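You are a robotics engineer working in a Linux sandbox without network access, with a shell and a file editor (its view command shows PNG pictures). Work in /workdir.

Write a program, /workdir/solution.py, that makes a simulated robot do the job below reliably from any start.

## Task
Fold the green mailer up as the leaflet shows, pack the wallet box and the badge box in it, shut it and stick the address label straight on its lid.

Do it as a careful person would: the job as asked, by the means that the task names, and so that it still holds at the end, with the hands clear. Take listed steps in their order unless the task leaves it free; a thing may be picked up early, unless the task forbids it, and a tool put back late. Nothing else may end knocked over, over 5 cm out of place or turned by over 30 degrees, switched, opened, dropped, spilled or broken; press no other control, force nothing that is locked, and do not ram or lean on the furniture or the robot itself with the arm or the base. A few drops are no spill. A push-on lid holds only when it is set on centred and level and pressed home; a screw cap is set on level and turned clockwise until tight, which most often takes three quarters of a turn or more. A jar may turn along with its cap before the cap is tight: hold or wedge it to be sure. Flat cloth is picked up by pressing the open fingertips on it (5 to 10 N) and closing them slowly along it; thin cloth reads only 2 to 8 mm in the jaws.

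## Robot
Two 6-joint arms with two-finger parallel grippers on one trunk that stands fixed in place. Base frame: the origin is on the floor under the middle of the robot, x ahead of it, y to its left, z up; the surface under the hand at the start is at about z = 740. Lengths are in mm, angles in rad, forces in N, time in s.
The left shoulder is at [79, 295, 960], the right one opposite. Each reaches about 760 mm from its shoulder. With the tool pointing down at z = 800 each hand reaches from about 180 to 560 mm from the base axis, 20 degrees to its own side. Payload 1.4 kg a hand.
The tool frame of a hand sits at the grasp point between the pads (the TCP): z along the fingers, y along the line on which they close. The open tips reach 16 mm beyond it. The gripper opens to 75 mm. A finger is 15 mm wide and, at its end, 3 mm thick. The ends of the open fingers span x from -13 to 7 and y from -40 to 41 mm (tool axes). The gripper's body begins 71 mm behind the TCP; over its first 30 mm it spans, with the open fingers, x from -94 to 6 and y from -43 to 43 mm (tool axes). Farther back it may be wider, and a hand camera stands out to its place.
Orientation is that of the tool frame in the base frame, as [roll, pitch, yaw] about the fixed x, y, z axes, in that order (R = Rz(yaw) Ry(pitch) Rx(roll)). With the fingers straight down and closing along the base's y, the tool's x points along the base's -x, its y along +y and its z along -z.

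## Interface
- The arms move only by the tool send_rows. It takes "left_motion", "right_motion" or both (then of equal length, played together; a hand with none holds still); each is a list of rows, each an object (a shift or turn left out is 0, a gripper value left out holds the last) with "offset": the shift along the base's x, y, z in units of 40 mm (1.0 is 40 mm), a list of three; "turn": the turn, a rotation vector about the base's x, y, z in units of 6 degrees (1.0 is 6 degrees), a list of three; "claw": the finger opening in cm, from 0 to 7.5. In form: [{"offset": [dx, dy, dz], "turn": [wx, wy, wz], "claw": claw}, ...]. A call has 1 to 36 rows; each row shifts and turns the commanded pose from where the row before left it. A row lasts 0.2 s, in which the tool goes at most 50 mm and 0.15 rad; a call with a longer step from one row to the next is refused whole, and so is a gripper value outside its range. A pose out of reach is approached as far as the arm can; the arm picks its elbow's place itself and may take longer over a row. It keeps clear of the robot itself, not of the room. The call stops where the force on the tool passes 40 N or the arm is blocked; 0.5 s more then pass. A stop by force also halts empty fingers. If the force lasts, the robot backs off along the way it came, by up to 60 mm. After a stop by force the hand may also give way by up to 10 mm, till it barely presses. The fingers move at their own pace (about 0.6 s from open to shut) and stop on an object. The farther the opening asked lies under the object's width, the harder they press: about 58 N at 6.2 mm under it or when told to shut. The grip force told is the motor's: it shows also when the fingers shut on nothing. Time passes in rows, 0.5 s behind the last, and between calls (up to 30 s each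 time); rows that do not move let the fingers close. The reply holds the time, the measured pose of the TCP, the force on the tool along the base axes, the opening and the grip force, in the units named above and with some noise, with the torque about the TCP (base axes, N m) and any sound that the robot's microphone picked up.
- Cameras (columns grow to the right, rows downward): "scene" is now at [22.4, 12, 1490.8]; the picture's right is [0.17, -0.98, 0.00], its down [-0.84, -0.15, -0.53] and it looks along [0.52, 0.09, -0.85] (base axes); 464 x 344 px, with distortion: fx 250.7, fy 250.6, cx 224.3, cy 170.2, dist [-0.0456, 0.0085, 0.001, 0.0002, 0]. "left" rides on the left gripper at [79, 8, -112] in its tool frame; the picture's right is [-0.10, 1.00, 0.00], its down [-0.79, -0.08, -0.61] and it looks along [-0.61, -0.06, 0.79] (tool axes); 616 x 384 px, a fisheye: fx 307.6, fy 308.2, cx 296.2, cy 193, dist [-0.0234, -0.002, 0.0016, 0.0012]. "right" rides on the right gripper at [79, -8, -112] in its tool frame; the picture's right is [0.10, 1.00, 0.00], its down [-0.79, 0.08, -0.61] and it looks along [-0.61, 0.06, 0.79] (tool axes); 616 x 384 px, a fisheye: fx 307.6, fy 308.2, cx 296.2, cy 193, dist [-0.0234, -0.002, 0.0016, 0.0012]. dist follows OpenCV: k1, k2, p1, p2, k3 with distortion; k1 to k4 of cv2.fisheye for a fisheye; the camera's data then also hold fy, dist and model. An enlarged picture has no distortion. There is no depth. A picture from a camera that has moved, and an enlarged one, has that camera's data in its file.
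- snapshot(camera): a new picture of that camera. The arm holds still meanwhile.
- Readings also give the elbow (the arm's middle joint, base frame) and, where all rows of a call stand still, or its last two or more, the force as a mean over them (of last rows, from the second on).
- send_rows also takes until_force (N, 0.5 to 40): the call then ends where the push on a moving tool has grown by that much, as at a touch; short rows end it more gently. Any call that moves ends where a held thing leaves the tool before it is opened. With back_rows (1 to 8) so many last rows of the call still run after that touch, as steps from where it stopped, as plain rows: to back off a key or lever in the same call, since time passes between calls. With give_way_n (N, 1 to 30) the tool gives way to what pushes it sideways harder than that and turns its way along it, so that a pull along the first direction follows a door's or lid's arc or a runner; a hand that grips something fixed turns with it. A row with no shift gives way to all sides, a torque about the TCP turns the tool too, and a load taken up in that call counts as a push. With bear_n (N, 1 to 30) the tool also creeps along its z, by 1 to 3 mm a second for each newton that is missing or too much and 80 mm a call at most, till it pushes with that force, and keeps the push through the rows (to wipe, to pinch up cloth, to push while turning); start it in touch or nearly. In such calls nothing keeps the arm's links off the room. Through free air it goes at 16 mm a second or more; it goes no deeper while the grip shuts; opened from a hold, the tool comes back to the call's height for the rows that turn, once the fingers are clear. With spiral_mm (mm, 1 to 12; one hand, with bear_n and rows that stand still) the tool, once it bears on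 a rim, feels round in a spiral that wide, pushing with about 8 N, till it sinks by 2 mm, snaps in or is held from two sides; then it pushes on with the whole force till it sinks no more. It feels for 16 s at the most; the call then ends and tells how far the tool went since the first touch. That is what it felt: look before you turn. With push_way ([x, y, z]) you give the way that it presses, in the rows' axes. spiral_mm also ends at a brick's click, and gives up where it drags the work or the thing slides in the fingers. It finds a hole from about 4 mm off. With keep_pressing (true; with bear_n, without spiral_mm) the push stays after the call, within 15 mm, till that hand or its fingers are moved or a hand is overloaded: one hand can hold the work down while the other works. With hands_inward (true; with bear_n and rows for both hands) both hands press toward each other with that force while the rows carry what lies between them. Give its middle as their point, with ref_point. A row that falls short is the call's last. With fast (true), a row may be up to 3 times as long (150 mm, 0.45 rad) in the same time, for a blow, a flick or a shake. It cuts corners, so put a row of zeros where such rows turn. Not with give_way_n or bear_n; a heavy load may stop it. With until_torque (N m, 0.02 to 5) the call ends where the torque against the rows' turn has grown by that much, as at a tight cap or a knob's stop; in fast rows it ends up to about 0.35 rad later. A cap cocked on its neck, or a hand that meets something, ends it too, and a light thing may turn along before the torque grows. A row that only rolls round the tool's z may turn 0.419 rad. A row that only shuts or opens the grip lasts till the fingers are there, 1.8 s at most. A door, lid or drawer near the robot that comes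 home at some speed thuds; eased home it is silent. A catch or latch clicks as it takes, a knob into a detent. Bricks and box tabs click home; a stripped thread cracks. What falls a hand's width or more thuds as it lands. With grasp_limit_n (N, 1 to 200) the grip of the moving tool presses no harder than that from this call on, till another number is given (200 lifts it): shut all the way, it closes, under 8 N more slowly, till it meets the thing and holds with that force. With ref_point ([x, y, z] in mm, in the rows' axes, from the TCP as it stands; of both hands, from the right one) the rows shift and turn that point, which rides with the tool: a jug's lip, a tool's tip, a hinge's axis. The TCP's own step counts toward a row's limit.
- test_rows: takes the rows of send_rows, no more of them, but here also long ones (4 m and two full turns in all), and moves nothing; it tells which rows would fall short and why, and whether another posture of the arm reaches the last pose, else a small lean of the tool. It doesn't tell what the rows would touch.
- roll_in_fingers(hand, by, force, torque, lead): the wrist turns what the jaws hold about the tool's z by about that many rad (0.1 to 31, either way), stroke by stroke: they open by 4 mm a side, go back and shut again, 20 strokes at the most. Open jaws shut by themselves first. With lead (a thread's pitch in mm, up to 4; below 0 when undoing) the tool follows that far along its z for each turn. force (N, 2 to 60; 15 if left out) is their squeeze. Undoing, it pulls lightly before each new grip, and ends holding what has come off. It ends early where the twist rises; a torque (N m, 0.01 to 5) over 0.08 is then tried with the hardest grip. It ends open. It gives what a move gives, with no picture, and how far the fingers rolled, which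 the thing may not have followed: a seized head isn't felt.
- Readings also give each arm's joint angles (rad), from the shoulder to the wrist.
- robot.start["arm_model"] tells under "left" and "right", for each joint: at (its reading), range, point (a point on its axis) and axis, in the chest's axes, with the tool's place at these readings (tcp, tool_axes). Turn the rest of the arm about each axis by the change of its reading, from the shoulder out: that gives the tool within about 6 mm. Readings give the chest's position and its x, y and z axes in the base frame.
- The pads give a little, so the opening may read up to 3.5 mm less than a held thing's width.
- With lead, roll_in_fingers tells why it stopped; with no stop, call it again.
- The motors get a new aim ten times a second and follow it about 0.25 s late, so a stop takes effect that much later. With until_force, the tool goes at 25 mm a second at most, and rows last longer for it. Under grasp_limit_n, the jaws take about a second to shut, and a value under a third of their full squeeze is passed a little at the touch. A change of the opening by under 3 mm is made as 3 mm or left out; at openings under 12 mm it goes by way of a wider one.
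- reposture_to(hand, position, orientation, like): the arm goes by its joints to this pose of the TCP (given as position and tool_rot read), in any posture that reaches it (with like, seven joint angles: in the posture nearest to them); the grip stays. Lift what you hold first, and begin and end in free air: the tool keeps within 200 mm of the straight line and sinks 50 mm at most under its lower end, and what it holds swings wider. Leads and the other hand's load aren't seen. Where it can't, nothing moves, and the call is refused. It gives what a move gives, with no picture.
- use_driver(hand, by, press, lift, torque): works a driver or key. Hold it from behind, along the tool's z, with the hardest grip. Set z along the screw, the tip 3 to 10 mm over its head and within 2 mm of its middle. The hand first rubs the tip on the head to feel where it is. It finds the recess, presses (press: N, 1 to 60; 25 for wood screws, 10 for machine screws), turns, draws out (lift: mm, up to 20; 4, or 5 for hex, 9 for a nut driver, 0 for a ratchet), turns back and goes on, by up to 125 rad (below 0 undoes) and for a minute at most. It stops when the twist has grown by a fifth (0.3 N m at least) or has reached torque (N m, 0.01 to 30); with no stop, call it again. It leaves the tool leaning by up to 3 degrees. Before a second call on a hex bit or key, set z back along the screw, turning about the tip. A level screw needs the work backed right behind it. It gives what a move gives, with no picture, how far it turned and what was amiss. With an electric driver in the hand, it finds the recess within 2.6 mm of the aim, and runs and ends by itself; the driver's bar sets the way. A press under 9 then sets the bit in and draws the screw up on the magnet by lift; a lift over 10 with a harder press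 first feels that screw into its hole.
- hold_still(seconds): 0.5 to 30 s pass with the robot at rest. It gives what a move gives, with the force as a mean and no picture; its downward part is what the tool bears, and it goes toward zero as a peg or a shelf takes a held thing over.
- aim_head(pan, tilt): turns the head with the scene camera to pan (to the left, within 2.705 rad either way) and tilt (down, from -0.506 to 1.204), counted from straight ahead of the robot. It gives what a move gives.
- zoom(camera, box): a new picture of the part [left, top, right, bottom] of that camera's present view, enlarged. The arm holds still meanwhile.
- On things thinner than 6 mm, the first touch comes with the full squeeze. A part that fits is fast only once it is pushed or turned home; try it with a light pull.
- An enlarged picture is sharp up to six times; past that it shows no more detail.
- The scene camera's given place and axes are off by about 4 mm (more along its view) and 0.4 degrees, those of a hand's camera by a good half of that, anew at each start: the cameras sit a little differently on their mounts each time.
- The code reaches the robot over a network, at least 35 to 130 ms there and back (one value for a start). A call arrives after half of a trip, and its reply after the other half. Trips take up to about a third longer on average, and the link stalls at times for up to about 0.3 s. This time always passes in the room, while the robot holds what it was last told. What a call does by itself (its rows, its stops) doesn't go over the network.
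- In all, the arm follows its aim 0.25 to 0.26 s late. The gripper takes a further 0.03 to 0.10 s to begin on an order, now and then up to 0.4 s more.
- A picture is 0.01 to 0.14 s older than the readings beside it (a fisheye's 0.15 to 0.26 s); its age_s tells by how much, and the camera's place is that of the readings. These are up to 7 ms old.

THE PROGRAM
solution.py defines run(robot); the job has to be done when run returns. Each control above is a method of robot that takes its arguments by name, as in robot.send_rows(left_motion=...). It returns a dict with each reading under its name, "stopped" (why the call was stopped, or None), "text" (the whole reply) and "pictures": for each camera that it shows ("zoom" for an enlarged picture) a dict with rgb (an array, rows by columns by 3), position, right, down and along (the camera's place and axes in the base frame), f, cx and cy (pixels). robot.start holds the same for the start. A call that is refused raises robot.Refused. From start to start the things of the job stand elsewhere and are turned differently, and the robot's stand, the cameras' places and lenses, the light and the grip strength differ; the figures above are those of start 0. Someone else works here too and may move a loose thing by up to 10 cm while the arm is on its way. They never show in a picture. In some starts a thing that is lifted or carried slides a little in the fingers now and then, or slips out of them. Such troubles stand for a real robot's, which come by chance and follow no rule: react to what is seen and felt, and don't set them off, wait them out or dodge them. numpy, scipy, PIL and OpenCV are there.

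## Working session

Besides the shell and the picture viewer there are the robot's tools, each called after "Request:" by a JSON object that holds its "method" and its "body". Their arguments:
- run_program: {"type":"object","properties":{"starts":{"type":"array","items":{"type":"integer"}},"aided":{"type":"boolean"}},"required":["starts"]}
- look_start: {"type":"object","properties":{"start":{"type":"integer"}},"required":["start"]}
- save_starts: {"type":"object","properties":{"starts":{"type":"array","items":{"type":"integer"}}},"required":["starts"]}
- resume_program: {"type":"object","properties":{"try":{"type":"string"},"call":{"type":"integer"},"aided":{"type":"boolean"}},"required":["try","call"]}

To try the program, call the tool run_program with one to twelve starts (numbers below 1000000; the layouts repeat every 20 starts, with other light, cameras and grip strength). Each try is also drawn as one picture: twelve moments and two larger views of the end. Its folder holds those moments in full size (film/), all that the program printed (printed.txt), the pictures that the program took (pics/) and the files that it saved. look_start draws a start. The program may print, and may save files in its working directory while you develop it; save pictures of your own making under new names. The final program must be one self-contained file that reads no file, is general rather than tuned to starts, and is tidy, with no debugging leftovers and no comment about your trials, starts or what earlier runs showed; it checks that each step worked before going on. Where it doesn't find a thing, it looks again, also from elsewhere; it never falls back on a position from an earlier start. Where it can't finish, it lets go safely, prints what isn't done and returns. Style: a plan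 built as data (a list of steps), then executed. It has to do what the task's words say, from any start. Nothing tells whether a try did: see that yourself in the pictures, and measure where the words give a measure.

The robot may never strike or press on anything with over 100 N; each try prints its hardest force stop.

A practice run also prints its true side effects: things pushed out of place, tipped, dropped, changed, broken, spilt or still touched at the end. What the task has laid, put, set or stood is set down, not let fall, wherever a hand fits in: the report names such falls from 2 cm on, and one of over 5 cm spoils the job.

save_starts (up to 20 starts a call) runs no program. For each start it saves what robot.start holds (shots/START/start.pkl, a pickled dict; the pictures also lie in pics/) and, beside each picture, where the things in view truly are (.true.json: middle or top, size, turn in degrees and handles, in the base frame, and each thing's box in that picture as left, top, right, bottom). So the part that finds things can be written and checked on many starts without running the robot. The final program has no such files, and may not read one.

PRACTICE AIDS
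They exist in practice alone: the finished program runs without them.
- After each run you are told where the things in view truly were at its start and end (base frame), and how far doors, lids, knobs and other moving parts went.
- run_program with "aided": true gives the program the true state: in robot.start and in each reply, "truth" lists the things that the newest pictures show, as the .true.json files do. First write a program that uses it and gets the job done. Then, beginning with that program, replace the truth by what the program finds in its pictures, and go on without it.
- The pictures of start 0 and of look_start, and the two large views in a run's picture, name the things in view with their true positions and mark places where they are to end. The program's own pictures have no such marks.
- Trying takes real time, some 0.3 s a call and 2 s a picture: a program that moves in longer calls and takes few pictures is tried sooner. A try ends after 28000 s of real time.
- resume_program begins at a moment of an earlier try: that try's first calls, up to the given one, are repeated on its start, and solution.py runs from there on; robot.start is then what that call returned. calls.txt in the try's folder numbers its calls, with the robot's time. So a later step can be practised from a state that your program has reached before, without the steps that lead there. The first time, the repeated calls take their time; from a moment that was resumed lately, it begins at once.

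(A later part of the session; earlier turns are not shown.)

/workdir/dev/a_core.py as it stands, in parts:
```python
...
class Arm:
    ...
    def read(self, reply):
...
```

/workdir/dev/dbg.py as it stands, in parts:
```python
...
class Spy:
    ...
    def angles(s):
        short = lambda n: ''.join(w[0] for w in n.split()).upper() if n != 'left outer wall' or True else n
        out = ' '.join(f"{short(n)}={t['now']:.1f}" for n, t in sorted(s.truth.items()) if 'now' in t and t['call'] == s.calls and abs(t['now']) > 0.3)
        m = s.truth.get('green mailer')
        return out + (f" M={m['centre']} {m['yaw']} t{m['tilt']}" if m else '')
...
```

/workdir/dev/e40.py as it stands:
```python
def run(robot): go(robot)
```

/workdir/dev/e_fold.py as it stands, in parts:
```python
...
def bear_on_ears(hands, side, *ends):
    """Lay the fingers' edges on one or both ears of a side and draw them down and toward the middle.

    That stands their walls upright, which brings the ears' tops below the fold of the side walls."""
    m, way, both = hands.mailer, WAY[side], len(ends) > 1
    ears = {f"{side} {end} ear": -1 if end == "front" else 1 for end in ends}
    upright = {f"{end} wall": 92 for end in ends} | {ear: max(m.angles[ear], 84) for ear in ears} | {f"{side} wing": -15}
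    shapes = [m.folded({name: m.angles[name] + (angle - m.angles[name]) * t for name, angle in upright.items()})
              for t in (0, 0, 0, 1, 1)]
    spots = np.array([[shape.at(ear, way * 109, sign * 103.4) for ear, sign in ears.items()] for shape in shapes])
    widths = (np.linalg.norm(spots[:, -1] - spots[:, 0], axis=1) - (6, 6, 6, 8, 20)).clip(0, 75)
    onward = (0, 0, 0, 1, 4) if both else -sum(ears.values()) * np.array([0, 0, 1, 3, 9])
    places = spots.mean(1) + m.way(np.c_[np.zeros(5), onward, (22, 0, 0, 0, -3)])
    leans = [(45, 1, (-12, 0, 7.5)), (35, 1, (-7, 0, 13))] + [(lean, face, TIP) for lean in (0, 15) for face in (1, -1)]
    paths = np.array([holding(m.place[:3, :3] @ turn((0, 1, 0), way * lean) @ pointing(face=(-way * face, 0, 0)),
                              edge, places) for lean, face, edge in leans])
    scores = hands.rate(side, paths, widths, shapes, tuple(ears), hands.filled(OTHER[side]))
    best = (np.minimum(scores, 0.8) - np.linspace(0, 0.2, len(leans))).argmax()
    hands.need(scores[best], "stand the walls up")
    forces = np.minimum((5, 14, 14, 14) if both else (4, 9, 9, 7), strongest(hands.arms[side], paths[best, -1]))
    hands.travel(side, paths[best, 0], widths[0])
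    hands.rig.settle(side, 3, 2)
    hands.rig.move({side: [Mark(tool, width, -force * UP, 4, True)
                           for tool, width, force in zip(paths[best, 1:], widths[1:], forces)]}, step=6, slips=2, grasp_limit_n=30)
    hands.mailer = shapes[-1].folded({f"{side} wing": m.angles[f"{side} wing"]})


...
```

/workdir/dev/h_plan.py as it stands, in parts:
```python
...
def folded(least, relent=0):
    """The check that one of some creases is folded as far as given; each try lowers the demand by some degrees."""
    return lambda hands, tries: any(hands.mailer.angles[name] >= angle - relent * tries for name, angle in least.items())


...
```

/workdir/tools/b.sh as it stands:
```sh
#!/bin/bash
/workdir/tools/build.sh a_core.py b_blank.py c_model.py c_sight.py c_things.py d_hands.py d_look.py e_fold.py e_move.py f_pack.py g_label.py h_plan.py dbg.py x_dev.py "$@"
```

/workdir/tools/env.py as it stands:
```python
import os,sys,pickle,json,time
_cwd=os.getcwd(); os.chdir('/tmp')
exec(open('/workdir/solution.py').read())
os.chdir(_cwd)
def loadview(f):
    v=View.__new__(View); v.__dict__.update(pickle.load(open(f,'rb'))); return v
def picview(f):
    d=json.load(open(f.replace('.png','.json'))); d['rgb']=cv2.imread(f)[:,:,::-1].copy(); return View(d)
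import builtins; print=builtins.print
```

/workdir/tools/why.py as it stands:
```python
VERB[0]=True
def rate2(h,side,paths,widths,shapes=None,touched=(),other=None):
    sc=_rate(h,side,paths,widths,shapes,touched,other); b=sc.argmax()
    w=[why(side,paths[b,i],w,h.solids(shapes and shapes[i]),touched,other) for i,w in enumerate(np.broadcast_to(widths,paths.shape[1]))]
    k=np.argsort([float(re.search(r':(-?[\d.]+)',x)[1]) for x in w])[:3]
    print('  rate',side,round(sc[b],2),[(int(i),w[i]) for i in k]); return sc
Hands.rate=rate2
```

```bash
cd /workdir && cat dev/c_model.py dev/e_move.py
```

```text
# ---------------------------------------------------------------- the mailer in space

def mailer_panels():
    """Each panel's parent, outline on the flat blank, and a point on and the way across its crease."""
    def box(x0, x1, y0, y1):
        return [(x0, y0), (x1, y0), (x1, y1), (x0, y1)]

    panels = {
        "base": (None, box(-83.1, 83.1, -51.5, 51.5), (0, 0), (0, 1)),
        "front wall": ("base", box(-80, 80, -110.3, -51.5), (0, -51.5), (0, -1)),
        "back wall": ("base", box(-80, 80, 51.5, 111), (0, 51.5), (0, 1)),
        "lid": ("back wall", box(-72, 72, 111, 210.5), (0, 111), (0, 1)),
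        "flap": ("lid", [(-67.5, 210.5), (67.5, 210.5), (67.5, 248), (61, 258), (50, 262), (-50, 262), (-61, 258),
                         (-67.5, 248)], (0, 210.5), (0, 1))}
    ear = [(79.8, 54.5), (127.3, 55.5), (127.3, 92.7), (102.5, 107), (79.8, 108.4)]
    right_half = {
        "front ear": ("front wall", [(x, -y) for x, y in ear[::-1]], (79.8, -80)),
        "back ear": ("back wall", ear, (79.8, 80)),
        "outer wall": ("base", box(83.1, 142.3, -52.7, 52.7), (83.1, 0)),
        "wall top": ("outer wall", box(142.3, 149.1, -50, 50), (142.3, 0)),
        "inner wall": ("wall top", [(149.1, -48.5), (206, -45.7), (206, 45.7), (149.1, 48.5)], (149.1, 0)),
        "wing": ("lid", [(71.5, 113), (86, 116), (100, 126), (121.7, 155), (121.7, 185.3), (71.5, 203)], (71.5, 160))}
    for side, way in (("left", -1), ("right", 1)):
        for name, (parent, outline, (x, y)) in right_half.items():
            panels[f"{side} {name}"] = (parent if parent in panels else f"{side} {parent}",
                                        [(way * a, b) for a, b in outline[::way]], (way * x, y), (way, 0))
    return {name: (parent, np.array(outline, float), np.array([*at, CARD / 2]), np.array([*out, 0.0]))
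            for name, (parent, outline, at, out) in panels.items()}


PANELS = mailer_panels()
WAY = {"left": -1, "right": 1}


class Solid:
    """A convex outline with a thickness: from low to high along the z of its frame."""

    def __init__(self, name, frame, outline, low, high):
        self.name, self.frame, self.outline, self.low, self.high = name, frame, np.array(outline, float), low, high
        edges = np.roll(self.outline, -1, 0) - self.outline
        normals = np.c_[unit(edges[:, ::-1] * (1, -1)), np.zeros(len(edges))]
        planes = np.vstack([normals, UP]) @ frame[:3, :3].T
        offsets = np.r_[(normals[:, :2] * self.outline).sum(1), (low + high) / 2] + planes @ frame[:3, 3]
        self.planes, self.offsets = planes.astype(np.float32), offsets.astype(np.float32)[:, None]

    def corners(self):
        return carry(self.frame, [(x, y, z) for z in (self.low, self.high) for x, y in self.outline])

    def distance(self, points):
        """How far points lie outside it (roughly, near its corners)."""
        d = self.planes @ np.reshape(points, (-1, 3)).T - self.offsets
        aside, over = d[:-1].max(0), np.abs(d[-1]) - (self.high - self.low) / 2
        outside = np.sqrt(np.maximum(aside, 0) ** 2 + np.maximum(over, 0) ** 2)
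        return (outside + np.minimum(np.maximum(aside, over), 0)).reshape(np.shape(points)[:-1])


def block(name, frame, size, low=0.0):
    x, y = size[0] / 2, size[1] / 2
    return Solid(name, frame, [(-x, -y), (x, -y), (x, y), (-x, y)], low, size[2])


class Mailer:
    """Where the mailer lies and how far (degrees) each crease is folded."""

    def __init__(self, place, angles=None):
        self.place, self.angles = place, {name: 0.0 for name in PANELS} | (angles or {})
        self.frames = {None: place}
        for name, (parent, _, at, out) in PANELS.items():
            self.frames[name] = self.frames[parent] @ about(at, np.cross(out, UP), self.angles[name])

    def folded(self, angles):
        return Mailer(self.place, self.angles | angles)

    def moved(self, place):
        return Mailer(place, self.angles)

    def at(self, panel, x, y, z=CARD / 2):
        """Where a point of the flat blank is now."""
        return carry(self.frames[panel], (x, y, z))

    def way(self, direction, panel="base"):
        return np.asarray(direction, float) @ self.frames[panel][:3, :3].T

    def solids(self):
        return [Solid(name, self.frames[name], outline, 0, CARD) for name, (_, outline, _, _) in PANELS.items()]


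# ---------------------------------------------------------------- keeping clear

def hand_balls():
    """Balls (x, y, z, radius) in the tool frame that fill one shut finger, and those that fill the rest of a hand."""
    finger = []
    for z in (15, 8, 0, -9, -20, -32, -45):
        radius = np.interp(z, (-45, -5, 16), (11, 3, 1.25))
        low, high = np.interp(z, (-45, -20, 16), (-70, -38, -4)) + 1.4 * radius, 7 - radius
        finger += [(x, radius, z, radius) for x in np.linspace(low, high, int((high - low) / 14) + 2)]
    body = [(x, y, -72, 17) for x in (-9, -44, -78) for y in (-28, 0, 28)]
    body += [(-44, 0, -105, 31), (-44, 0, -135, 31), (-44, 0, -166, 36), (8, 0, -122, 10), (32, 0, -122, 10),
             (56, 0, -122, 10), (84, 0, -121, 22)]
    return np.array(finger), np.array(body, float)


FINGER, BODY = hand_balls()
FINGERS = 2 * len(FINGER)
ARM_RADII = np.array([35, 40, 36, 36, 38, 48, 42, 42])
RADII = np.r_[FINGER[:, 3], FINGER[:, 3], BODY[:, 3], ARM_RADII]
# The gap wanted around each ball: small near the fingertips, which are meant to touch things.
WANTED = np.r_[np.tile(0.2 * np.linalg.norm(FINGER[:, :3] - TIP, axis=1), 2).clip(0, 10),
               [12] * len(BODY), [15] * len(ARM_RADII)]
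# Toward the other arm the robot wants more room around each wrist motor.
SHY = RADII + 22 * (np.arange(len(RADII)) == FINGERS + len(BODY))
TOP = block("table", pose(), (4000, 4000, TABLE))
ROBOT = [block("robot", pose((0, 0, 0)), (312, 860, 905))] + \
        [block("robot", pose((60, y, 0)), (90, 90, 1000), low=880) for y in (-300, 300)]
COARSE = np.r_[0:FINGERS:3, FINGERS:len(RADII)]
AMPLE = 1.5


def balls(arm, tools, width):
    """The middles of the balls that fill an arm, for tool poses and an opening."""
    own = np.vstack([(FINGER[:, :3] + (0, width / 2, 0)) * (1, way, 1) for way in (1, -1)] + [BODY[:, :3]])
    root, elbow, knuckle, _, motor = np.moveaxis(arm.forward(arm.solve(tools)[0])[1], -2, 0)
    links = [motor] + [knuckle + (elbow - knuckle) * t for t in np.linspace(0, 1, 5)]
    links += [elbow + (root - elbow) * t for t in (0.3, 0.6)]
    return np.concatenate([carry(tools, own), np.stack(links, -2)], -2)


def filling(arm, tools, width=0.0):
    """Balls (x, y, z, radius) that fill an arm in all of some poses."""
    points = balls(arm, tools, width)[..., COARSE, :].reshape(-1, 3)
    return np.c_[points, np.resize(SHY[COARSE], len(points))]


def ease(arm, tools, width, solids, touched=(), tips=False, other=None):
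    """How easily an arm takes tool poses: 1 where joints and gaps have the room wanted, below 0 where they lack it.

    The fingers may meet the solids named in touched, and with tips their ends may meet anything.
    other is the other arm's filling."""
    shape, tools = tools.shape[:-2], tools.reshape(-1, 4, 4)
    score = np.minimum(arm.solve(tools)[1] / 0.2, AMPLE)
    left = np.flatnonzero(score > -0.5)
    points = np.swapaxes(balls(arm, tools[left], width), 0, 1).astype(np.float32)
    wanted = WANTED if tips else np.maximum(WANTED, 10)
    for solid in [TOP, *ROBOT, *solids]:
        counted = wanted > 1.5
        counted[:FINGERS] &= solid.name not in touched
        counted[-2:] &= solid.name != "robot"
        gaps = solid.distance(points[counted]) - RADII[counted, None]
        found = (gaps / (30 if solid.name == "robot" else wanted[counted, None])).min(0)
        score[left] = np.minimum(score[left], found)
        if tips and (found < -0.5).any():
            left, points = left[found > -0.5], points[:, found > -0.5]
    for ball in COARSE if other is not None and len(left) else ():
        low, high = points[ball].min(0), points[ball].max(0)
        near = other[np.linalg.norm(other[:, :3] - other[:, :3].clip(low, high), axis=1) < other[:, 3] + SHY[ball] + 32]
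        if len(near):
            apart = (cdist(near[:, :3], points[ball]) - near[:, 3:]).min(0)
            score[left] = np.minimum(score[left], (apart - SHY[ball] - 8) / 16)
    return score.reshape(shape)


def strongest(arm, tool):
    """The hardest downward push at a pose: the arm is aimed beyond it, neither too far nor into the robot."""
    q = arm.solve(tool)[0]
    _, points, axes = arm.chain(q)
    levers = np.cross(axes, carry(tool, TIP) - points)
    wind = -levers[:, 2] / arm.STIFFNESS
    forces = np.linspace(0, min(112 / np.linalg.norm(wind @ levers), 0.38 / np.linalg.norm(wind @ axes)), 12)
    aims = arm.forward(q + forces[:, None] * wind)[0]
    return forces[(ROBOT[0].distance(balls(arm, aims, 0)) - RADII)[:, :-2].min(1) > 8].max(initial=2)


def all_rotations(steepest=80):
    """Tool rotations, evenly spread, that lean from straight down by at most so many degrees."""
    rots = []
    for lean in range(0, steepest + 1, 10):
        for heading in np.linspace(0, 360, max(1, round(30 * np.sin(np.radians(lean)))), endpoint=False):
            rots += list(turn(UP, heading) @ turn((0, 1, 0), lean) @ turn(UP, np.arange(0, 360, 20) - heading)
                         @ pointing())
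    return np.array(rots)


def thread(scores, rots, step=25):
    """The best chain of rotations, one for each row of scores, with no turn over step degrees between two rows."""
    usable = np.flatnonzero(scores.max(0) > min(0, scores.max(1).min() - 0.1))
    scores, flat_rots = scores[:, usable], rots[usable].reshape(-1, 9).astype(np.float32)
    turns = np.degrees(np.arccos(np.clip((flat_rots @ flat_rots.T - 1) / 2, -1, 1)))
    turns = np.where(turns > step, 1e4, turns * 0.004)
    costs, trail = np.exp(-3 * scores.clip(-2)), []
    total = costs[0]
    for cost in costs[1:]:
        options = total[:, None] + turns
        trail.append(options.argmin(0))
        total = options.min(0) + cost
    chain = [total.argmin()]
    for back in trail[::-1]:
        chain.insert(0, back[chain[0]])
    return usable[chain], scores[np.arange(len(chain)), chain].min()


# ---------------------------------------------------------------- sliding things about

UPRIGHT = ROTATIONS[ROTATIONS[:, 2, 2] < -0.6]


def between(start, goal, count):
    return np.array([nudged(start, gap(start, goal) * t) for t in np.linspace(0, 1, count)])


def pull(hands, paths, force):
    """Bear on something with the fingertips of one hand or both, and draw it along their paths."""
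    for side, path in paths.items():
        hands.press(side, Mark(path[0], 0), force)
    marks = {side: [Mark(b, force=0.4 * force * unit(b[:3, 3] - a[:3, 3] + 1e-6) - force * UP) for a, b in zip(path, path[1:])]
             for side, path in paths.items()}
    hands.rig.move(marks, step=8)
    hands.rig.follow({side: path[-1:] for side, path in marks.items()}, every_way=True)
    for side in paths:
        hands.let_go(side)


def tow(hands, shapes):
    """Slide the mailer by a latched wall, if a hand can pinch one all the way. Tells whether it did."""
    closed = [side for side in SIDES if f"{side} outer wall" in hands.latched]
    walls = [((WAY[side] * 78, y, 40), 90, closed_side(side)) for side in closed for y in (-5, -22)]
    walls += [((x, -50, 40), 0, ("front wall",)) for x in (-35, 35) if len(closed) == 2]
    rots = np.concatenate([turn((0, 1, 0), np.arange(-50, 51, 10)) @ pointing(face=(face, 0, 0)) for face in (1, -1)])
    options = []
    for side, (spot, yaw, touched) in product(SIDES, walls):
        paths = np.array([shape.place for shape in shapes]) @ holding(turn(UP, yaw) @ rots, TIP, spot)[:, None]
        paths = np.concatenate([raised(paths[:, :1], 40), paths, raised(paths[:, -1:], 40)], 1)
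        scores = hands.rate(side, paths, 36, shapes[:1] + shapes + shapes[-1:], touched)
        merits = np.minimum(scores, 1) - 0.3 * rots[:, 2, 2] - 0.01 * len(options)
        options.append((merits.max(), scores[merits.argmax()], side, paths[merits.argmax()]))
    _, score, side, (above, grasp, *path, off) = max(options, key=lambda option: option[0])
    if score < 0.4:
        return False
    hands.draw_back(OTHER[side])
    hands.travel(side, above, 36)
    hands.rig.move({side: [grasp, Mark(grasp, 0, rows=7), *path, Mark(path[-1], rows=2), Mark(path[-1], 36, rows=4), off]},
                   step=11, slips=1, grasp_limit_n=12)
    return True


def drag_holds(hands, side, shapes):
    """The paths of poses in which a hand can bear on its side of the mailer as that slides, and their merits."""
    wall = hands.mailer.angles[f"{side} outer wall"]
    if wall > 80 and hands.floor < WALL:
        paths = np.stack([on_wall_top(shape, side) for shape in shapes], 1)
        return paths, -np.linspace(0, 0.2, len(paths))
    paths = np.concatenate([np.stack([hand_on(UPRIGHT, shape.at("base", WAY[side] * x, y, hands.floor)) for shape in shapes], 1)
                            for x in ((60,) if wall > 10 else (115, 60)) for y in (-25, 25)])
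    return paths, -np.linspace(0, 0.2, len(paths)) - paths[:, 0, 2, 2]


def drag(hands, goal):
    """Slide the mailer to a pose: by a wall, or else with a hand on each side of it."""
    shapes, paths = [hands.mailer.moved(place) for place in between(hands.mailer.place, goal, 4)], {}
    if not (hands.latched and hands.floor < WALL and tow(hands, shapes)):
        for side in SIDES:
            options, merits = drag_holds(hands, side, shapes)
            touched = closed_side(side) if hands.mailer.angles[f"{side} outer wall"] > 80 else ()
            other = filling(hands.arms["left"], paths["left"]) if paths else None
            scores = hands.rate(side, options, 0, shapes, touched, other)
            best = (np.minimum(scores, 1) + merits).argmax()
            hands.need(scores[best], "slide the mailer")
            paths[side] = options[best]
        pull(hands, paths, 8)
    hands.mailer = shapes[-1]


def clearance(hands, spots):
    """For some spots (x, y, yaw): how far the mailer would lie from the things around it, and its base from the table's edge."""
    own = np.vstack([np.linspace(solid.corners(), np.roll(solid.corners(), 1, 0), 4)[1:].reshape(-1, 3)
                     for solid in hands.mailer.moved(np.eye(4)).solids()])
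    own = np.unique(np.maximum(own, (-np.inf, -np.inf, 9)).round(), axis=0)
    places = flat(*np.moveaxis(spots, -1, 0))
    points, base = carry(places, own), carry(places, block("base", pose(), (166, 103, 0)).corners())
    gaps = [solid.distance(points).min(-1) for solid in [*hands.things.values(), ROBOT[0]]]
    return np.min(gaps + [base[..., 0].min(-1) - hands.near], 0)


def first_leg(hands, start, goal, corners):
    """Where to slide the mailer first: to the goal, or to a corner by which it gets there without meeting anything."""
    corners = np.vstack([goal, corners[np.linalg.norm((corners - start) * (1, 1, 3), axis=1) > 35]])
    routes = np.concatenate([np.linspace(start, corners, 7, axis=1)[:, 1:], np.linspace(corners, goal, 7, axis=1)[:, 1:]], 1)
    legs = np.linalg.norm(np.diff(routes, axis=1, prepend=np.broadcast_to(start, (len(routes), 1, 3))) * (1, 1, 3), axis=-1)
    costs = (legs * (1 + 0.05 * (14 - clearance(hands, routes)).clip(0) ** 2)).sum(1)
    return corners[(costs + 40 * (np.arange(len(costs)) > 0)).argmin()]


def make_room(hands, best, act, *args):
    """Unless a step has room where the mailer lies, slide that toward a place near the step's best one where it has."""
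    place, scale = hands.mailer.place, (45, 60, 20)
    here = np.r_[place[:2, 3], best[2] + wrap(yaw_of(place) - best[2])]
    room = Rehearsal(hands, place).room_for(act, *args) - (clearance(hands, here) < -5)
    if room > 0.5:
        return False
    spots = best + np.array(list(product(range(-120, 61, 15), range(-80, 161, 20), range(-30, 31, 5))), float)
    costs = np.linalg.norm((spots - best) / scale, axis=1) + 0.3 * (16 - clearance(hands, spots)).clip(0)
    goal = None
    for count in range(40):
        spot = spots[costs.argmin()]
        found = Rehearsal(hands, flat(*spot)).room_for(act, *args)
        if found > max(room + 0.1, ENOUGH):
            corner = first_leg(hands, here, spot, spots[::9])
            stops = (flat(*stop) for stop in (corner, (here + corner) / 2))
            stop = next((stop for stop in stops if Rehearsal(hands, place).room_for(drag, stop) > ENOUGH), None)
            if stop is not None:
                goal, room = stop, found
        if room > 0.75 - 0.02 * count:
            break
        costs += 2.5 * np.exp(-1.5 * np.linalg.norm((spots - spot) / scale, axis=1) ** 2)
    if goal is not None:
        drag(hands, goal)
    return goal is not None


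def parking(hands, name, places):
    """How badly a box would lie at some places: it belongs well left of the work, in easy reach and by itself."""
    x, y = places[..., 0], places[..., 1]
    faults = [min(390, hands.left - 65) - y, y - hands.left + 50, max(hands.near + 55, 310) - x, y - 110 - x, x - 500, y - 470]
    faults += [85 - hands.things[other].distance(places) for other in GOODS if other != name and other in hands.things]
    return np.clip(faults, 0, None).sum(0)


def park(hands, name):
    """Slide a box off the blank and out of the way."""
    box = hands.things[name]
    start = box.frame[:3, 3]
    goals = np.array([(x, y, TABLE) for x in range(240, 541, 15) for y in range(300, 521, 15)], float)
    tracks = np.linspace(start, goals, 12, axis=1)[:, 2:]
    others = [solid.distance(tracks) for other, solid in hands.things.items() if other != name]
    blank = np.min([solid.distance(tracks) for solid in hands.mailer.solids()], 0)
    lying = min(solid.distance(start) for solid in hands.mailer.solids())
    bumps = (50 - np.min(others, 0)).clip(0).max(1) + (min(lying, 50) - blank).clip(0).max(1)
    goal = goals[(parking(hands, name, goals) + bumps + 0.15 * np.linalg.norm(goals - start, axis=1)).argmin()]
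    options = np.stack([hand_on(UPRIGHT, top + box.high * UP) for top in np.linspace(start, goal, 3)], 1)
    scores = hands.rate("left", np.concatenate([raised(options[:, :1], 25), options], 1), 0, touched=(name,))
    best = (np.minimum(scores, 1) - 0.5 * options[:, 0, 2, 2]).argmax()
    hands.need(scores[best], f"slide the {name} aside")
    come_over(hands, name, raised(options[best, 0], 25), 0)
    hold, room = hands.find_hold("right", [(x, 0) for x in (40, 110, 170)], [], filling(hands.arms["left"], options[best]), 66)
    if lying < 40 and room > ENOUGH:
        hands.press("right", hold)
    pull(hands, {"left": options[best]}, 6)
    hands.things[name] = block(name, pose(goal - start) @ box.frame, GOODS[name])
```

```bash
cd /workdir && python3 tools/dry2.py "
exec(open('/workdir/tools/why.py').read())
print(state('tip the back wall upright'))
for yaw in (-105,-90,-75):
  for x in (370,410):
    print(yaw,x,room('tip the back wall upright',x,10,yaw))
"
```

```text
({'front wall': 82, 'left wing': 10, 'back wall': 77, 'left front ear': 77, 'left back ear': 77, 'right front ear': 77, 'right back ear': 77, 'left inner wall': 16}, 3.0)
  rate right -1.12 [(4, 'lean35 az-15 J6:-1.12 right wing#2:0.52'), (3, 'lean35 az-15 J6:-1.06 right wing#2:0.12'), (2, 'lean35 az-15 J6:-0.84 right wing#2:0.42')]
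   need stand the walls up -1.12
-105 370 -1.122809724235505
  rate right -0.89 [(4, 'lean35 az-15 J6:-0.89 right wing#2:0.52'), (3, 'lean35 az-15 J6:-0.84 right wing#2:0.12'), (2, 'lean35 az-15 J6:-0.65 right wing#2:0.42')]
   need stand the walls up -0.89
-105 410 -0.893713491735737
  rate right 0.37 [(3, 'lean45 az0 right wing#2:0.37 J6:0.75'), (1, 'lean45 az0 right wing#2:0.48 J6:0.90'), (2, 'lean45 az0 right wing#2:0.52 J6:0.89')]
   need stand the walls up 0.37
-90 370 0.36764971415201825
  rate right 0.37 [(3, 'lean45 az0 right wing#2:0.37 J6:0.92'), (1, 'lean45 az0 right wing#2:0.48 J6:1.05'), (2, 'lean45 az0 right wing#2:0.52 J6:1.04')]
   need stand the walls up 0.37
-90 410 0.36764971415201825
  rate right 0.37 [(3, 'lean45 az15 right wing#2:0.37 flap#15:2.09'), (1, 'lean45 az15 right wing#2:0.48 J6:2.66'), (2, 'lean45 az15 right wing#2:0.52 J6:2.66')]
   need stand the walls up 0.37
-75 370 0.36764685312906903
  rate right 0.37 [(3, 'lean45 az15 right wing#2:0.37 flap#15:2.09'), (1, 'lean45 az15 right wing#2:0.48 J6:2.80'), (2, 'lean45 az15 right wing#2:0.52 J6:2.80')]
   need stand the walls up 0.37
-75 410 0.3676503499348958
```

```bash
cd /workdir && python3 - <<'E'
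import re
p='dev/e_fold.py'; s=open(p).read()
s=s.replace('''| {ear: max(m.angles[ear], 84) for ear in ears} | {f"{side} wing": -15}
    shapes = [m.folded({name: m.angles[name] + (angle - m.angles[name]) * t for name, angle in upright.items()})
              for t in (0, 0, 0, 1, 1)]''','''| {ear: max(m.angles[ear], 84) for ear in ears}
    shapes = [m.folded({f"{side} wing": -10})] * 3 + [m.folded(upright | {f"{side} wing": -20})] * 2''')
open(p,'w').write(s)
E
tools/b.sh e40.py; for s in 'tip the back wall upright' 'close the left side' 'fold the flap' 'bend the lid down' 'tuck the flap in'; do python3 tools/dry2.py "chart('$s',xs=(370,410),ys=(10,))"; done; cat tools/full.py | head -30; cat tools/s.sh
```

```text
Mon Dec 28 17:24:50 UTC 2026
tip the back wall upright
 y  10  -9 -8 |  6  6 |  6  6
   0.0s each
close the left side
 y  10  -3 -3 |  4  7 | -3 -3
   3.8s each
fold the flap
 y  10   9  4 |  9  9 |  5  5
   0.0s each
bend the lid down
 y  10   9  9 |  9  9 |  9  9
   0.2s each
tuck the flap in
 y  10   9  9 |  9  9 |  9  9
   0.3s each
NEAR=[248,200,188,188,188,200,200,200,256,184,244,196,292,192,288,196,248,200,192,188]
LEFT=[610,614,442,606,554,542,498,574,658,538,554,506,490,550,594,486,498,566,550,502]
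def come_over(*a): return np.eye(4)
def full(n,upto=99):
    l=LAY[n]; L,F=feeder(n); rng=np.random.default_rng(n)
    th={'feeder':F,'label':block('label',L,np.add(LABEL,(10,10,4)),low=-6),'leaflet':block('leaflet',flat(max(NEAR[n]+450,l[3]+297+60),l[4],-90),(430,120,290))}
    for k,p in zip(GOODS,(l[6:8],l[8:10])): th[k]=block(k,flat(*p,rng.uniform(0,180)),GOODS[k])
    h=H(*l[3:6],{},th); h.near=NEAR[n]; h.left=LEFT[n]; h.label=L; out=[]; t=time.time()
    def go(f,*a):
        r=Rehearsal(h,h.mailer.place); s=r.room_for(f,*a); return r,s
    for i,(w,s) in enumerate(STEPS.items()):
        if i==0 or i>upto: continue
        for rep in range(2 if 'stand' in w else 1):
            if 'slide' in w and s.done(h,0): continue
            if rep and s.done(h,0): continue
            for _ in range(4*bool(s.place)):
                r,_=go(make_room,s.place,*s.act); p=r.mailer.place
                if np.linalg.norm(gap(p,h.mailer.place))<0.01: break
                cl=clearance(h,np.array([[*t[:2,3],yaw_of(t)] for t in between(h.mailer.place,p,6)])).min()
                out.append(f'>({p[0,3]:.0f},{p[1,3]:.0f},{yaw_of(p):.0f}|{r.room:.1f}'+f'|c{cl:.0f}'*bool(cl<5)+')'); h.mailer=r.mailer
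            r,sc=go(*s.act); out+=[short(w)[:1].lower()+short(w)[2:]+f'{int(10*sc)}'+'!!'*bool(sc<0.3)]*bool(sc<0.6 or (out and out[-1][0]=='>'))
            if 'slide' in w: h.things=r.things
            if 'pack' in w: h.floor+=18; h.things.pop(s.act[1])
            if 'press the lid' in w: h.floor=WALL
            if 'lay the' in w: h.label=h.mailer.place@ON_LID
            a=dict(AFTER.get(w,{}))
            if 'stand' in w: a[s.act[1]]=r.mailer.angles[s.act[1]]*0.97
            h.mailer=h.mailer.folded(a)
            if 'close the' in w: h.latched|=set(a)
    print(n,' '.join(out),f'{time.time()-t:.0f}s',flush=True)
#!/bin/bash
# summary of runs: tools/s.sh 087 [starts]
r=$1; shift
for d in $( [ $# -gt 0 ] && for s in "$@"; do echo /workdir/runs/${r}_start$s; done || ls -d /workdir/runs/${r}_start* ); do echo "#### $(basename $d)"
grep -E "${G:-^==|^SEEN|^LID|PRINT|DRAG|^AT|  IN|edges|   !}" $d/log.txt | sed -e 's/  */ /g' -e 's/\[ /[/g' -e 's/\.0\b//g' -e 's/\.\([] ]\)/\1/g' -e 's/ the / /g' -e 's/ cpu[0-9]*//' | cut -c1-${W:-150} | tail -${T:-400}; grep -A8 Traceback $d/log.txt >/dev/null && grep -B7 'PRINT CRASH' $d/log.txt | grep -v '[~^][~^]'; done
```

```bash
cd /workdir && cp -r dev dev_bak_ctx16
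```

```text
(no output)
```

Request:
{"method": "run_program", "body": {"starts": [300,301,302,303,304,305,307,308,309,310,312,319], "aided": true}}

```text
start 300: the program ran to its end; ended at 1160 s after 337 calls; force stops 1, the hardest at 40 N; side effects: none; picture: runs/109_start300/film.png
truly, at the start (base frame, mm): green mailer middle [420.0, 78.0, 741.0], turned -69.0 degrees; wallet box middle [583.0, 266.0, 751.0], turned -171.0 degrees; green mailer inside top [424.0, 80.0, 743.0], turned -69.0 degrees; badge box middle [429.0, 450.0, 748.0], turned -175.0 degrees; address label middle [433.0, -249.0, 815.0], turned -88.0 degrees; green mailer left inner wall middle [356.0, 244.0, 741.0], turned to -0.0 degrees (shut 90.0, open 0.0); green mailer left wall top middle [367.0, 214.0, 741.0], turned to -0.0 degrees (shut 90.0, open 0.0); green mailer front wall middle [345.0, 49.0, 741.0], turned to 0.0 degrees (shut 90.0, open 0.0); green mailer left outer wall middle [379.0, 184.0, 741.0], turned to 0.0 degrees (shut 90.0, open 0.0); green mailer right front ear middle [382.0, -46.0, 741.0], turned to -0.0 degrees (shut 90.0, open 0.0); green mailer left back ear middle [457.0, 202.0, 741.0], turned to 0.0 degrees (shut 90.0, open 0.0); green mailer left front ear middle [309.0, 145.0, 741.0], turned to -0.0 degrees (shut 90.0, open 0.0); green mailer right outer wall middle [460.0, -27.0, 741.0], turned to -0.0 degrees (shut 90.0, open 0.0); green mailer left lid wing middle [536.0, 223.0, 741.0], turned to -0.0 degrees (shut 90.0, open 0.0); green mailer right wall top middle [472.0, -58.0, 741.0], turned to -0.0 degrees (shut 90.0, open 0.0); green mailer right inner wall middle [484.0, -88.0, 741.0], turned to -0.0 degrees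 (shut 90.0, open 0.0)
truly, at the end (base frame, mm): green mailer middle [402.0, 56.0, 741.0], turned -69.0 degrees; wallet box middle [312.0, 390.0, 749.0], turned -172.0 degrees; green mailer inside top [405.0, 57.0, 743.0], turned -69.0 degrees; badge box middle [429.0, 450.0, 748.0], turned -175.0 degrees; address label middle [433.0, -249.0, 815.0], turned -88.0 degrees; green mailer left inner wall middle [340.0, 219.0, 755.0], turned to 26.7 degrees (shut 90.0, open 0.0); green mailer left lid wing middle [434.0, 167.0, 849.0], turned to 2.9 degrees (shut 90.0, open 0.0); label feeder middle [473.0, -247.0, 777.0], turned -88.0 degrees; green mailer left wall top middle [350.0, 192.0, 742.0], turned to 0.3 degrees (shut 90.0, open 0.0); green mailer left outer wall middle [362.0, 161.0, 742.0], turned to 0.0 degrees (shut 90.0, open 0.0); green mailer left back ear middle [404.0, 147.0, 773.0], turned to 77.1 degrees (shut 90.0, open 0.0); green mailer left front ear middle [341.0, 123.0, 772.0], turned to 77.8 degrees (shut 90.0, open 0.0); hanger bar middle [475.0, -696.0, 746.0], turned 180.0 degrees; green mailer tuck flap middle [480.0, 85.0, 923.0], turned to 0.1 degrees (shut 90.0, open 0.0); green mailer lid middle [467.0, 80.0, 849.0], turned to -0.5 degrees (shut 90.0, open 0.0)
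truly, parts that move: green mailer left inner wall turns from 90 (shut) to 0 (open) degrees: -0 at the start, -0.8 to 51.3 on the way, 26.7 at the end; green mailer left wall top turns from 90 (shut) to 0 (open) degrees: -0 at the start, -0.7 to 11.4 on the way, 0.3 at the end; green mailer front wall turns from 90 (shut) to 0 (open) degrees: 0 at the start, 0 to 140 on the way, 83.6 at the end; green mailer left outer wall turns from 90 (shut) to 0 (open) degrees: 0 at the start, -2.1 to 0.5 on the way, 0 at the end; green mailer right front ear turns from 90 (shut) to 0 (open) degrees: -0 at the start, -30.8 to 130.7 on the way, 77.2 at the end; green mailer left back ear turns from 90 (shut) to 0 (open) degrees: 0 at the start, -5.4 to 130.9 on the way, 77.1 at the end; green mailer left front ear turns from 90 (shut) to 0 (open) degrees: -0 at the start, -14.4 to 132 on the way, 77.8 at the end; green mailer right outer wall turns from 90 (shut) to 0 (open) degrees: -0 at the start, -1.3 to 0.9 on the way, 0 at the end
Trying to crease the front wall: a move was stopped in row 9 (left hand): the force on the tool passed its limit at 40 N (the readings are from after 
CRASH TypeError("can't multiply sequence by non-int of type 'numpy.bool'")

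start 301: the program ran to its end; ended at 1245 s after 362 calls; force stops 0; side effects: none; picture: runs/109_start301/film.png
truly, at the start (base frame, mm): green mailer middle [314.0, 115.0, 741.0], turned -77.0 degrees; wallet box middle [412.0, 325.0, 749.0], turned 123.0 degrees; green mailer inside top [318.0, 116.0, 743.0], turned -77.0 degrees; badge box middle [558.0, 371.0, 748.0], turned -84.0 degrees; address label middle [452.0, -255.0, 815.0], turned -61.0 degrees; green mailer right front ear middle [261.0, -3.0, 741.0], turned to -0.0 degrees (shut 90.0, open 0.0); green mailer right wall top middle [348.0, -27.0, 741.0], turned to -0.0 degrees (shut 90.0, open 0.0); green mailer right outer wall middle [340.0, 5.0, 741.0], turned to -0.0 degrees (shut 90.0, open 0.0); green mailer right inner wall middle [356.0, -58.0, 741.0], turned to -0.0 degrees (shut 90.0, open 0.0); green mailer left inner wall middle [273.0, 288.0, 741.0], turned to -0.0 degrees (shut 90.0, open 0.0); green mailer left wall top middle [280.0, 257.0, 741.0], turned to -0.0 degrees (shut 90.0, open 0.0); green mailer left outer wall middle [288.0, 225.0, 741.0], turned to -0.0 degrees (shut 90.0, open 0.0); green mailer front wall middle [236.0, 97.0, 741.0], turned to 0.0 degrees (shut 90.0, open 0.0); green mailer left back ear middle [368.0, 233.0, 741.0], turned to 0.0 degrees (shut 90.0, open 0.0); green mailer left front ear middle [213.0, 196.0, 741.0], turned to -0.0 degrees (shut 90.0, open 0.0); green mailer right back ear middle [415.0, 34.0, 741.0], turned to 0.0 degrees (shut 90.0, open 0.0)
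truly, at the end (base frame, mm): green mailer middle [352.0, 28.0, 742.0], turned -87.0 degrees; wallet box middle [406.0, 389.0, 749.0], turned 124.0 degrees; green mailer inside top [356.0, 28.0, 743.0], turned -87.0 degrees; badge box middle [513.0, 404.0, 748.0], turned -85.0 degrees; address label middle [452.0, -255.0, 815.0], turned -61.0 degrees; green mailer left inner wall middle [344.0, 203.0, 754.0], turned to 25.8 degrees (shut 90.0, open 0.0); hanger bar middle [375.0, -696.0, 746.0], turned 180.0 degrees; green mailer left wall top middle [345.0, 174.0, 742.0], turned to -0.0 degrees (shut 90.0, open 0.0); label feeder middle [487.0, -235.0, 777.0], turned -61.0 degrees; green mailer left lid wing middle [425.0, 125.0, 848.0], turned to 1.3 degrees (shut 90.0, open 0.0); green mailer right inner wall middle [360.0, -150.0, 742.0], turned to 0.3 degrees (shut 90.0, open 0.0); green mailer left outer wall middle [347.0, 141.0, 742.0], turned to -0.0 degrees (shut 90.0, open 0.0); green mailer left front ear middle [314.0, 111.0, 772.0], turned to 78.2 degrees (shut 90.0, open 0.0); green mailer left back ear middle [385.0, 114.0, 774.0], turned to 77.8 degrees (shut 90.0, open 0.0); green mailer right wall top middle [358.0, -118.0, 742.0], turned to 0.3 degrees (shut 90.0, open 0.0); green mailer right lid wing middle [434.0, -62.0, 847.0], turned to -1.5 degrees (shut 90.0, open 0.0)
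truly, parts that move: green mailer right front ear turns from 90 (shut) to 0 (open) degrees: -0 at the start, -21.6 to 127.8 on the way, 68.9 at the end; green mailer right wall top turns from 90 (shut) to 0 (open) degrees: -0 at the start, -0.4 to 0.4 on the way, 0.3 at the end; green mailer right outer wall turns from 90 (shut) to 0 (open) degrees: -0 at the start, -1.2 to 1.4 on the way, 0.1 at the end; green mailer right inner wall turns from 90 (shut) to 0 (open) degrees: -0 at the start, -0 to 0.5 on the way, 0.3 at the end; green mailer left inner wall turns from 90 (shut) to 0 (open) degrees: -0 at the start, -0.8 to 49.7 on the way, 25.8 at the end; green mailer left wall top turns from 90 (shut) to 0 (open) degrees: -0 at the start, -0.6 to 11 on the way, -0 at the end; green mailer left outer wall turns from 90 (shut) to 0 (open) degrees: -0 at the start, -4 to 0.5 on the way, -0 at the end; green mailer front wall turns from 90 (shut) to 0 (open) degrees: 0 at the start, 0 to 139.7 on the way, 81.7 at the end
Trying to slide the badge box aside: the badge box isn't where it was.
CRASH TypeError("can't multiply sequence by non-int of type 'numpy.bool'")

start 302: the program ran to its end; ended at 1310 s after 392 calls; force stops 0; side effects: none; picture: runs/109_start302/film.png
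truly, at the start (base frame, mm): green mailer middle [255.0, -146.0, 741.0], turned -81.0 degrees; wallet box middle [357.0, 123.0, 749.0], turned 59.0 degrees; green mailer inside top [259.0, -146.0, 743.0], turned -81.0 degrees; badge box middle [495.0, 209.0, 748.0], turned -73.0 degrees; address label middle [243.0, -499.0, 815.0], turned -51.0 degrees; green mailer left wall top middle [231.0, -2.0, 741.0], turned to -0.0 degrees (shut 90.0, open 0.0); green mailer left inner wall middle [226.0, 29.0, 741.0], turned to -0.0 degrees (shut 90.0, open 0.0); green mailer left back ear middle [317.0, -32.0, 741.0], turned to 0.0 degrees (shut 90.0, open 0.0); green mailer left outer wall middle [236.0, -35.0, 741.0], turned to -0.0 degrees (shut 90.0, open 0.0); green mailer right outer wall middle [273.0, -258.0, 741.0], turned to -0.0 degrees (shut 90.0, open 0.0); green mailer right wall top middle [278.0, -290.0, 741.0], turned to -0.0 degrees (shut 90.0, open 0.0); green mailer right back ear middle [350.0, -234.0, 741.0], turned to 0.0 degrees (shut 90.0, open 0.0); green mailer left lid wing middle [398.0, -28.0, 741.0], turned to 0.0 degrees (shut 90.0, open 0.0); green mailer right inner wall middle [284.0, -322.0, 741.0], turned to -0.0 degrees (shut 90.0, open 0.0); green mailer left front ear middle [160.0, -58.0, 741.0], turned to -0.0 degrees (shut 90.0, open 0.0); green mailer right front ear middle [193.0, -260.0, 741.0], turned to -0.0 degrees (shut 90.0, open 0.0)
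truly, at the end (base frame, mm): green mailer middle [390.0, 4.0, 742.0], turned -93.0 degrees; wallet box middle [369.0, 383.0, 749.0], turned 59.0 degrees; green mailer inside top [394.0, 4.0, 743.0], turned -93.0 degrees; badge box middle [499.0, 382.0, 748.0], turned -73.0 degrees; address label middle [243.0, -499.0, 815.0], turned -51.0 degrees; label feeder middle [274.0, -473.0, 777.0], turned -51.0 degrees; green mailer left inner wall middle [400.0, 178.0, 755.0], turned to 27.7 degrees (shut 90.0, open 0.0); green mailer right inner wall middle [381.0, -174.0, 742.0], turned to 0.5 degrees (shut 90.0, open 0.0); green mailer left wall top middle [398.0, 150.0, 742.0], turned to 0.1 degrees (shut 90.0, open 0.0); green mailer right wall top middle [383.0, -142.0, 742.0], turned to 0.1 degrees (shut 90.0, open 0.0); green mailer left front ear middle [363.0, 91.0, 772.0], turned to 77.2 degrees (shut 90.0, open 0.0); green mailer left outer wall middle [397.0, 117.0, 742.0], turned to -0.2 degrees (shut 90.0, open 0.0); green mailer right lid wing middle [464.0, -94.0, 847.0], turned to 0.1 degrees (shut 90.0, open 0.0); green mailer left lid wing middle [477.0, 93.0, 847.0], turned to -5.1 degrees (shut 90.0, open 0.0); green mailer right outer wall middle [384.0, -109.0, 742.0], turned to 0.0 degrees (shut 90.0, open 0.0); green mailer right front ear middle [353.0, -80.0, 772.0], turned to 74.2 degrees (shut 90.0, open 0.0)
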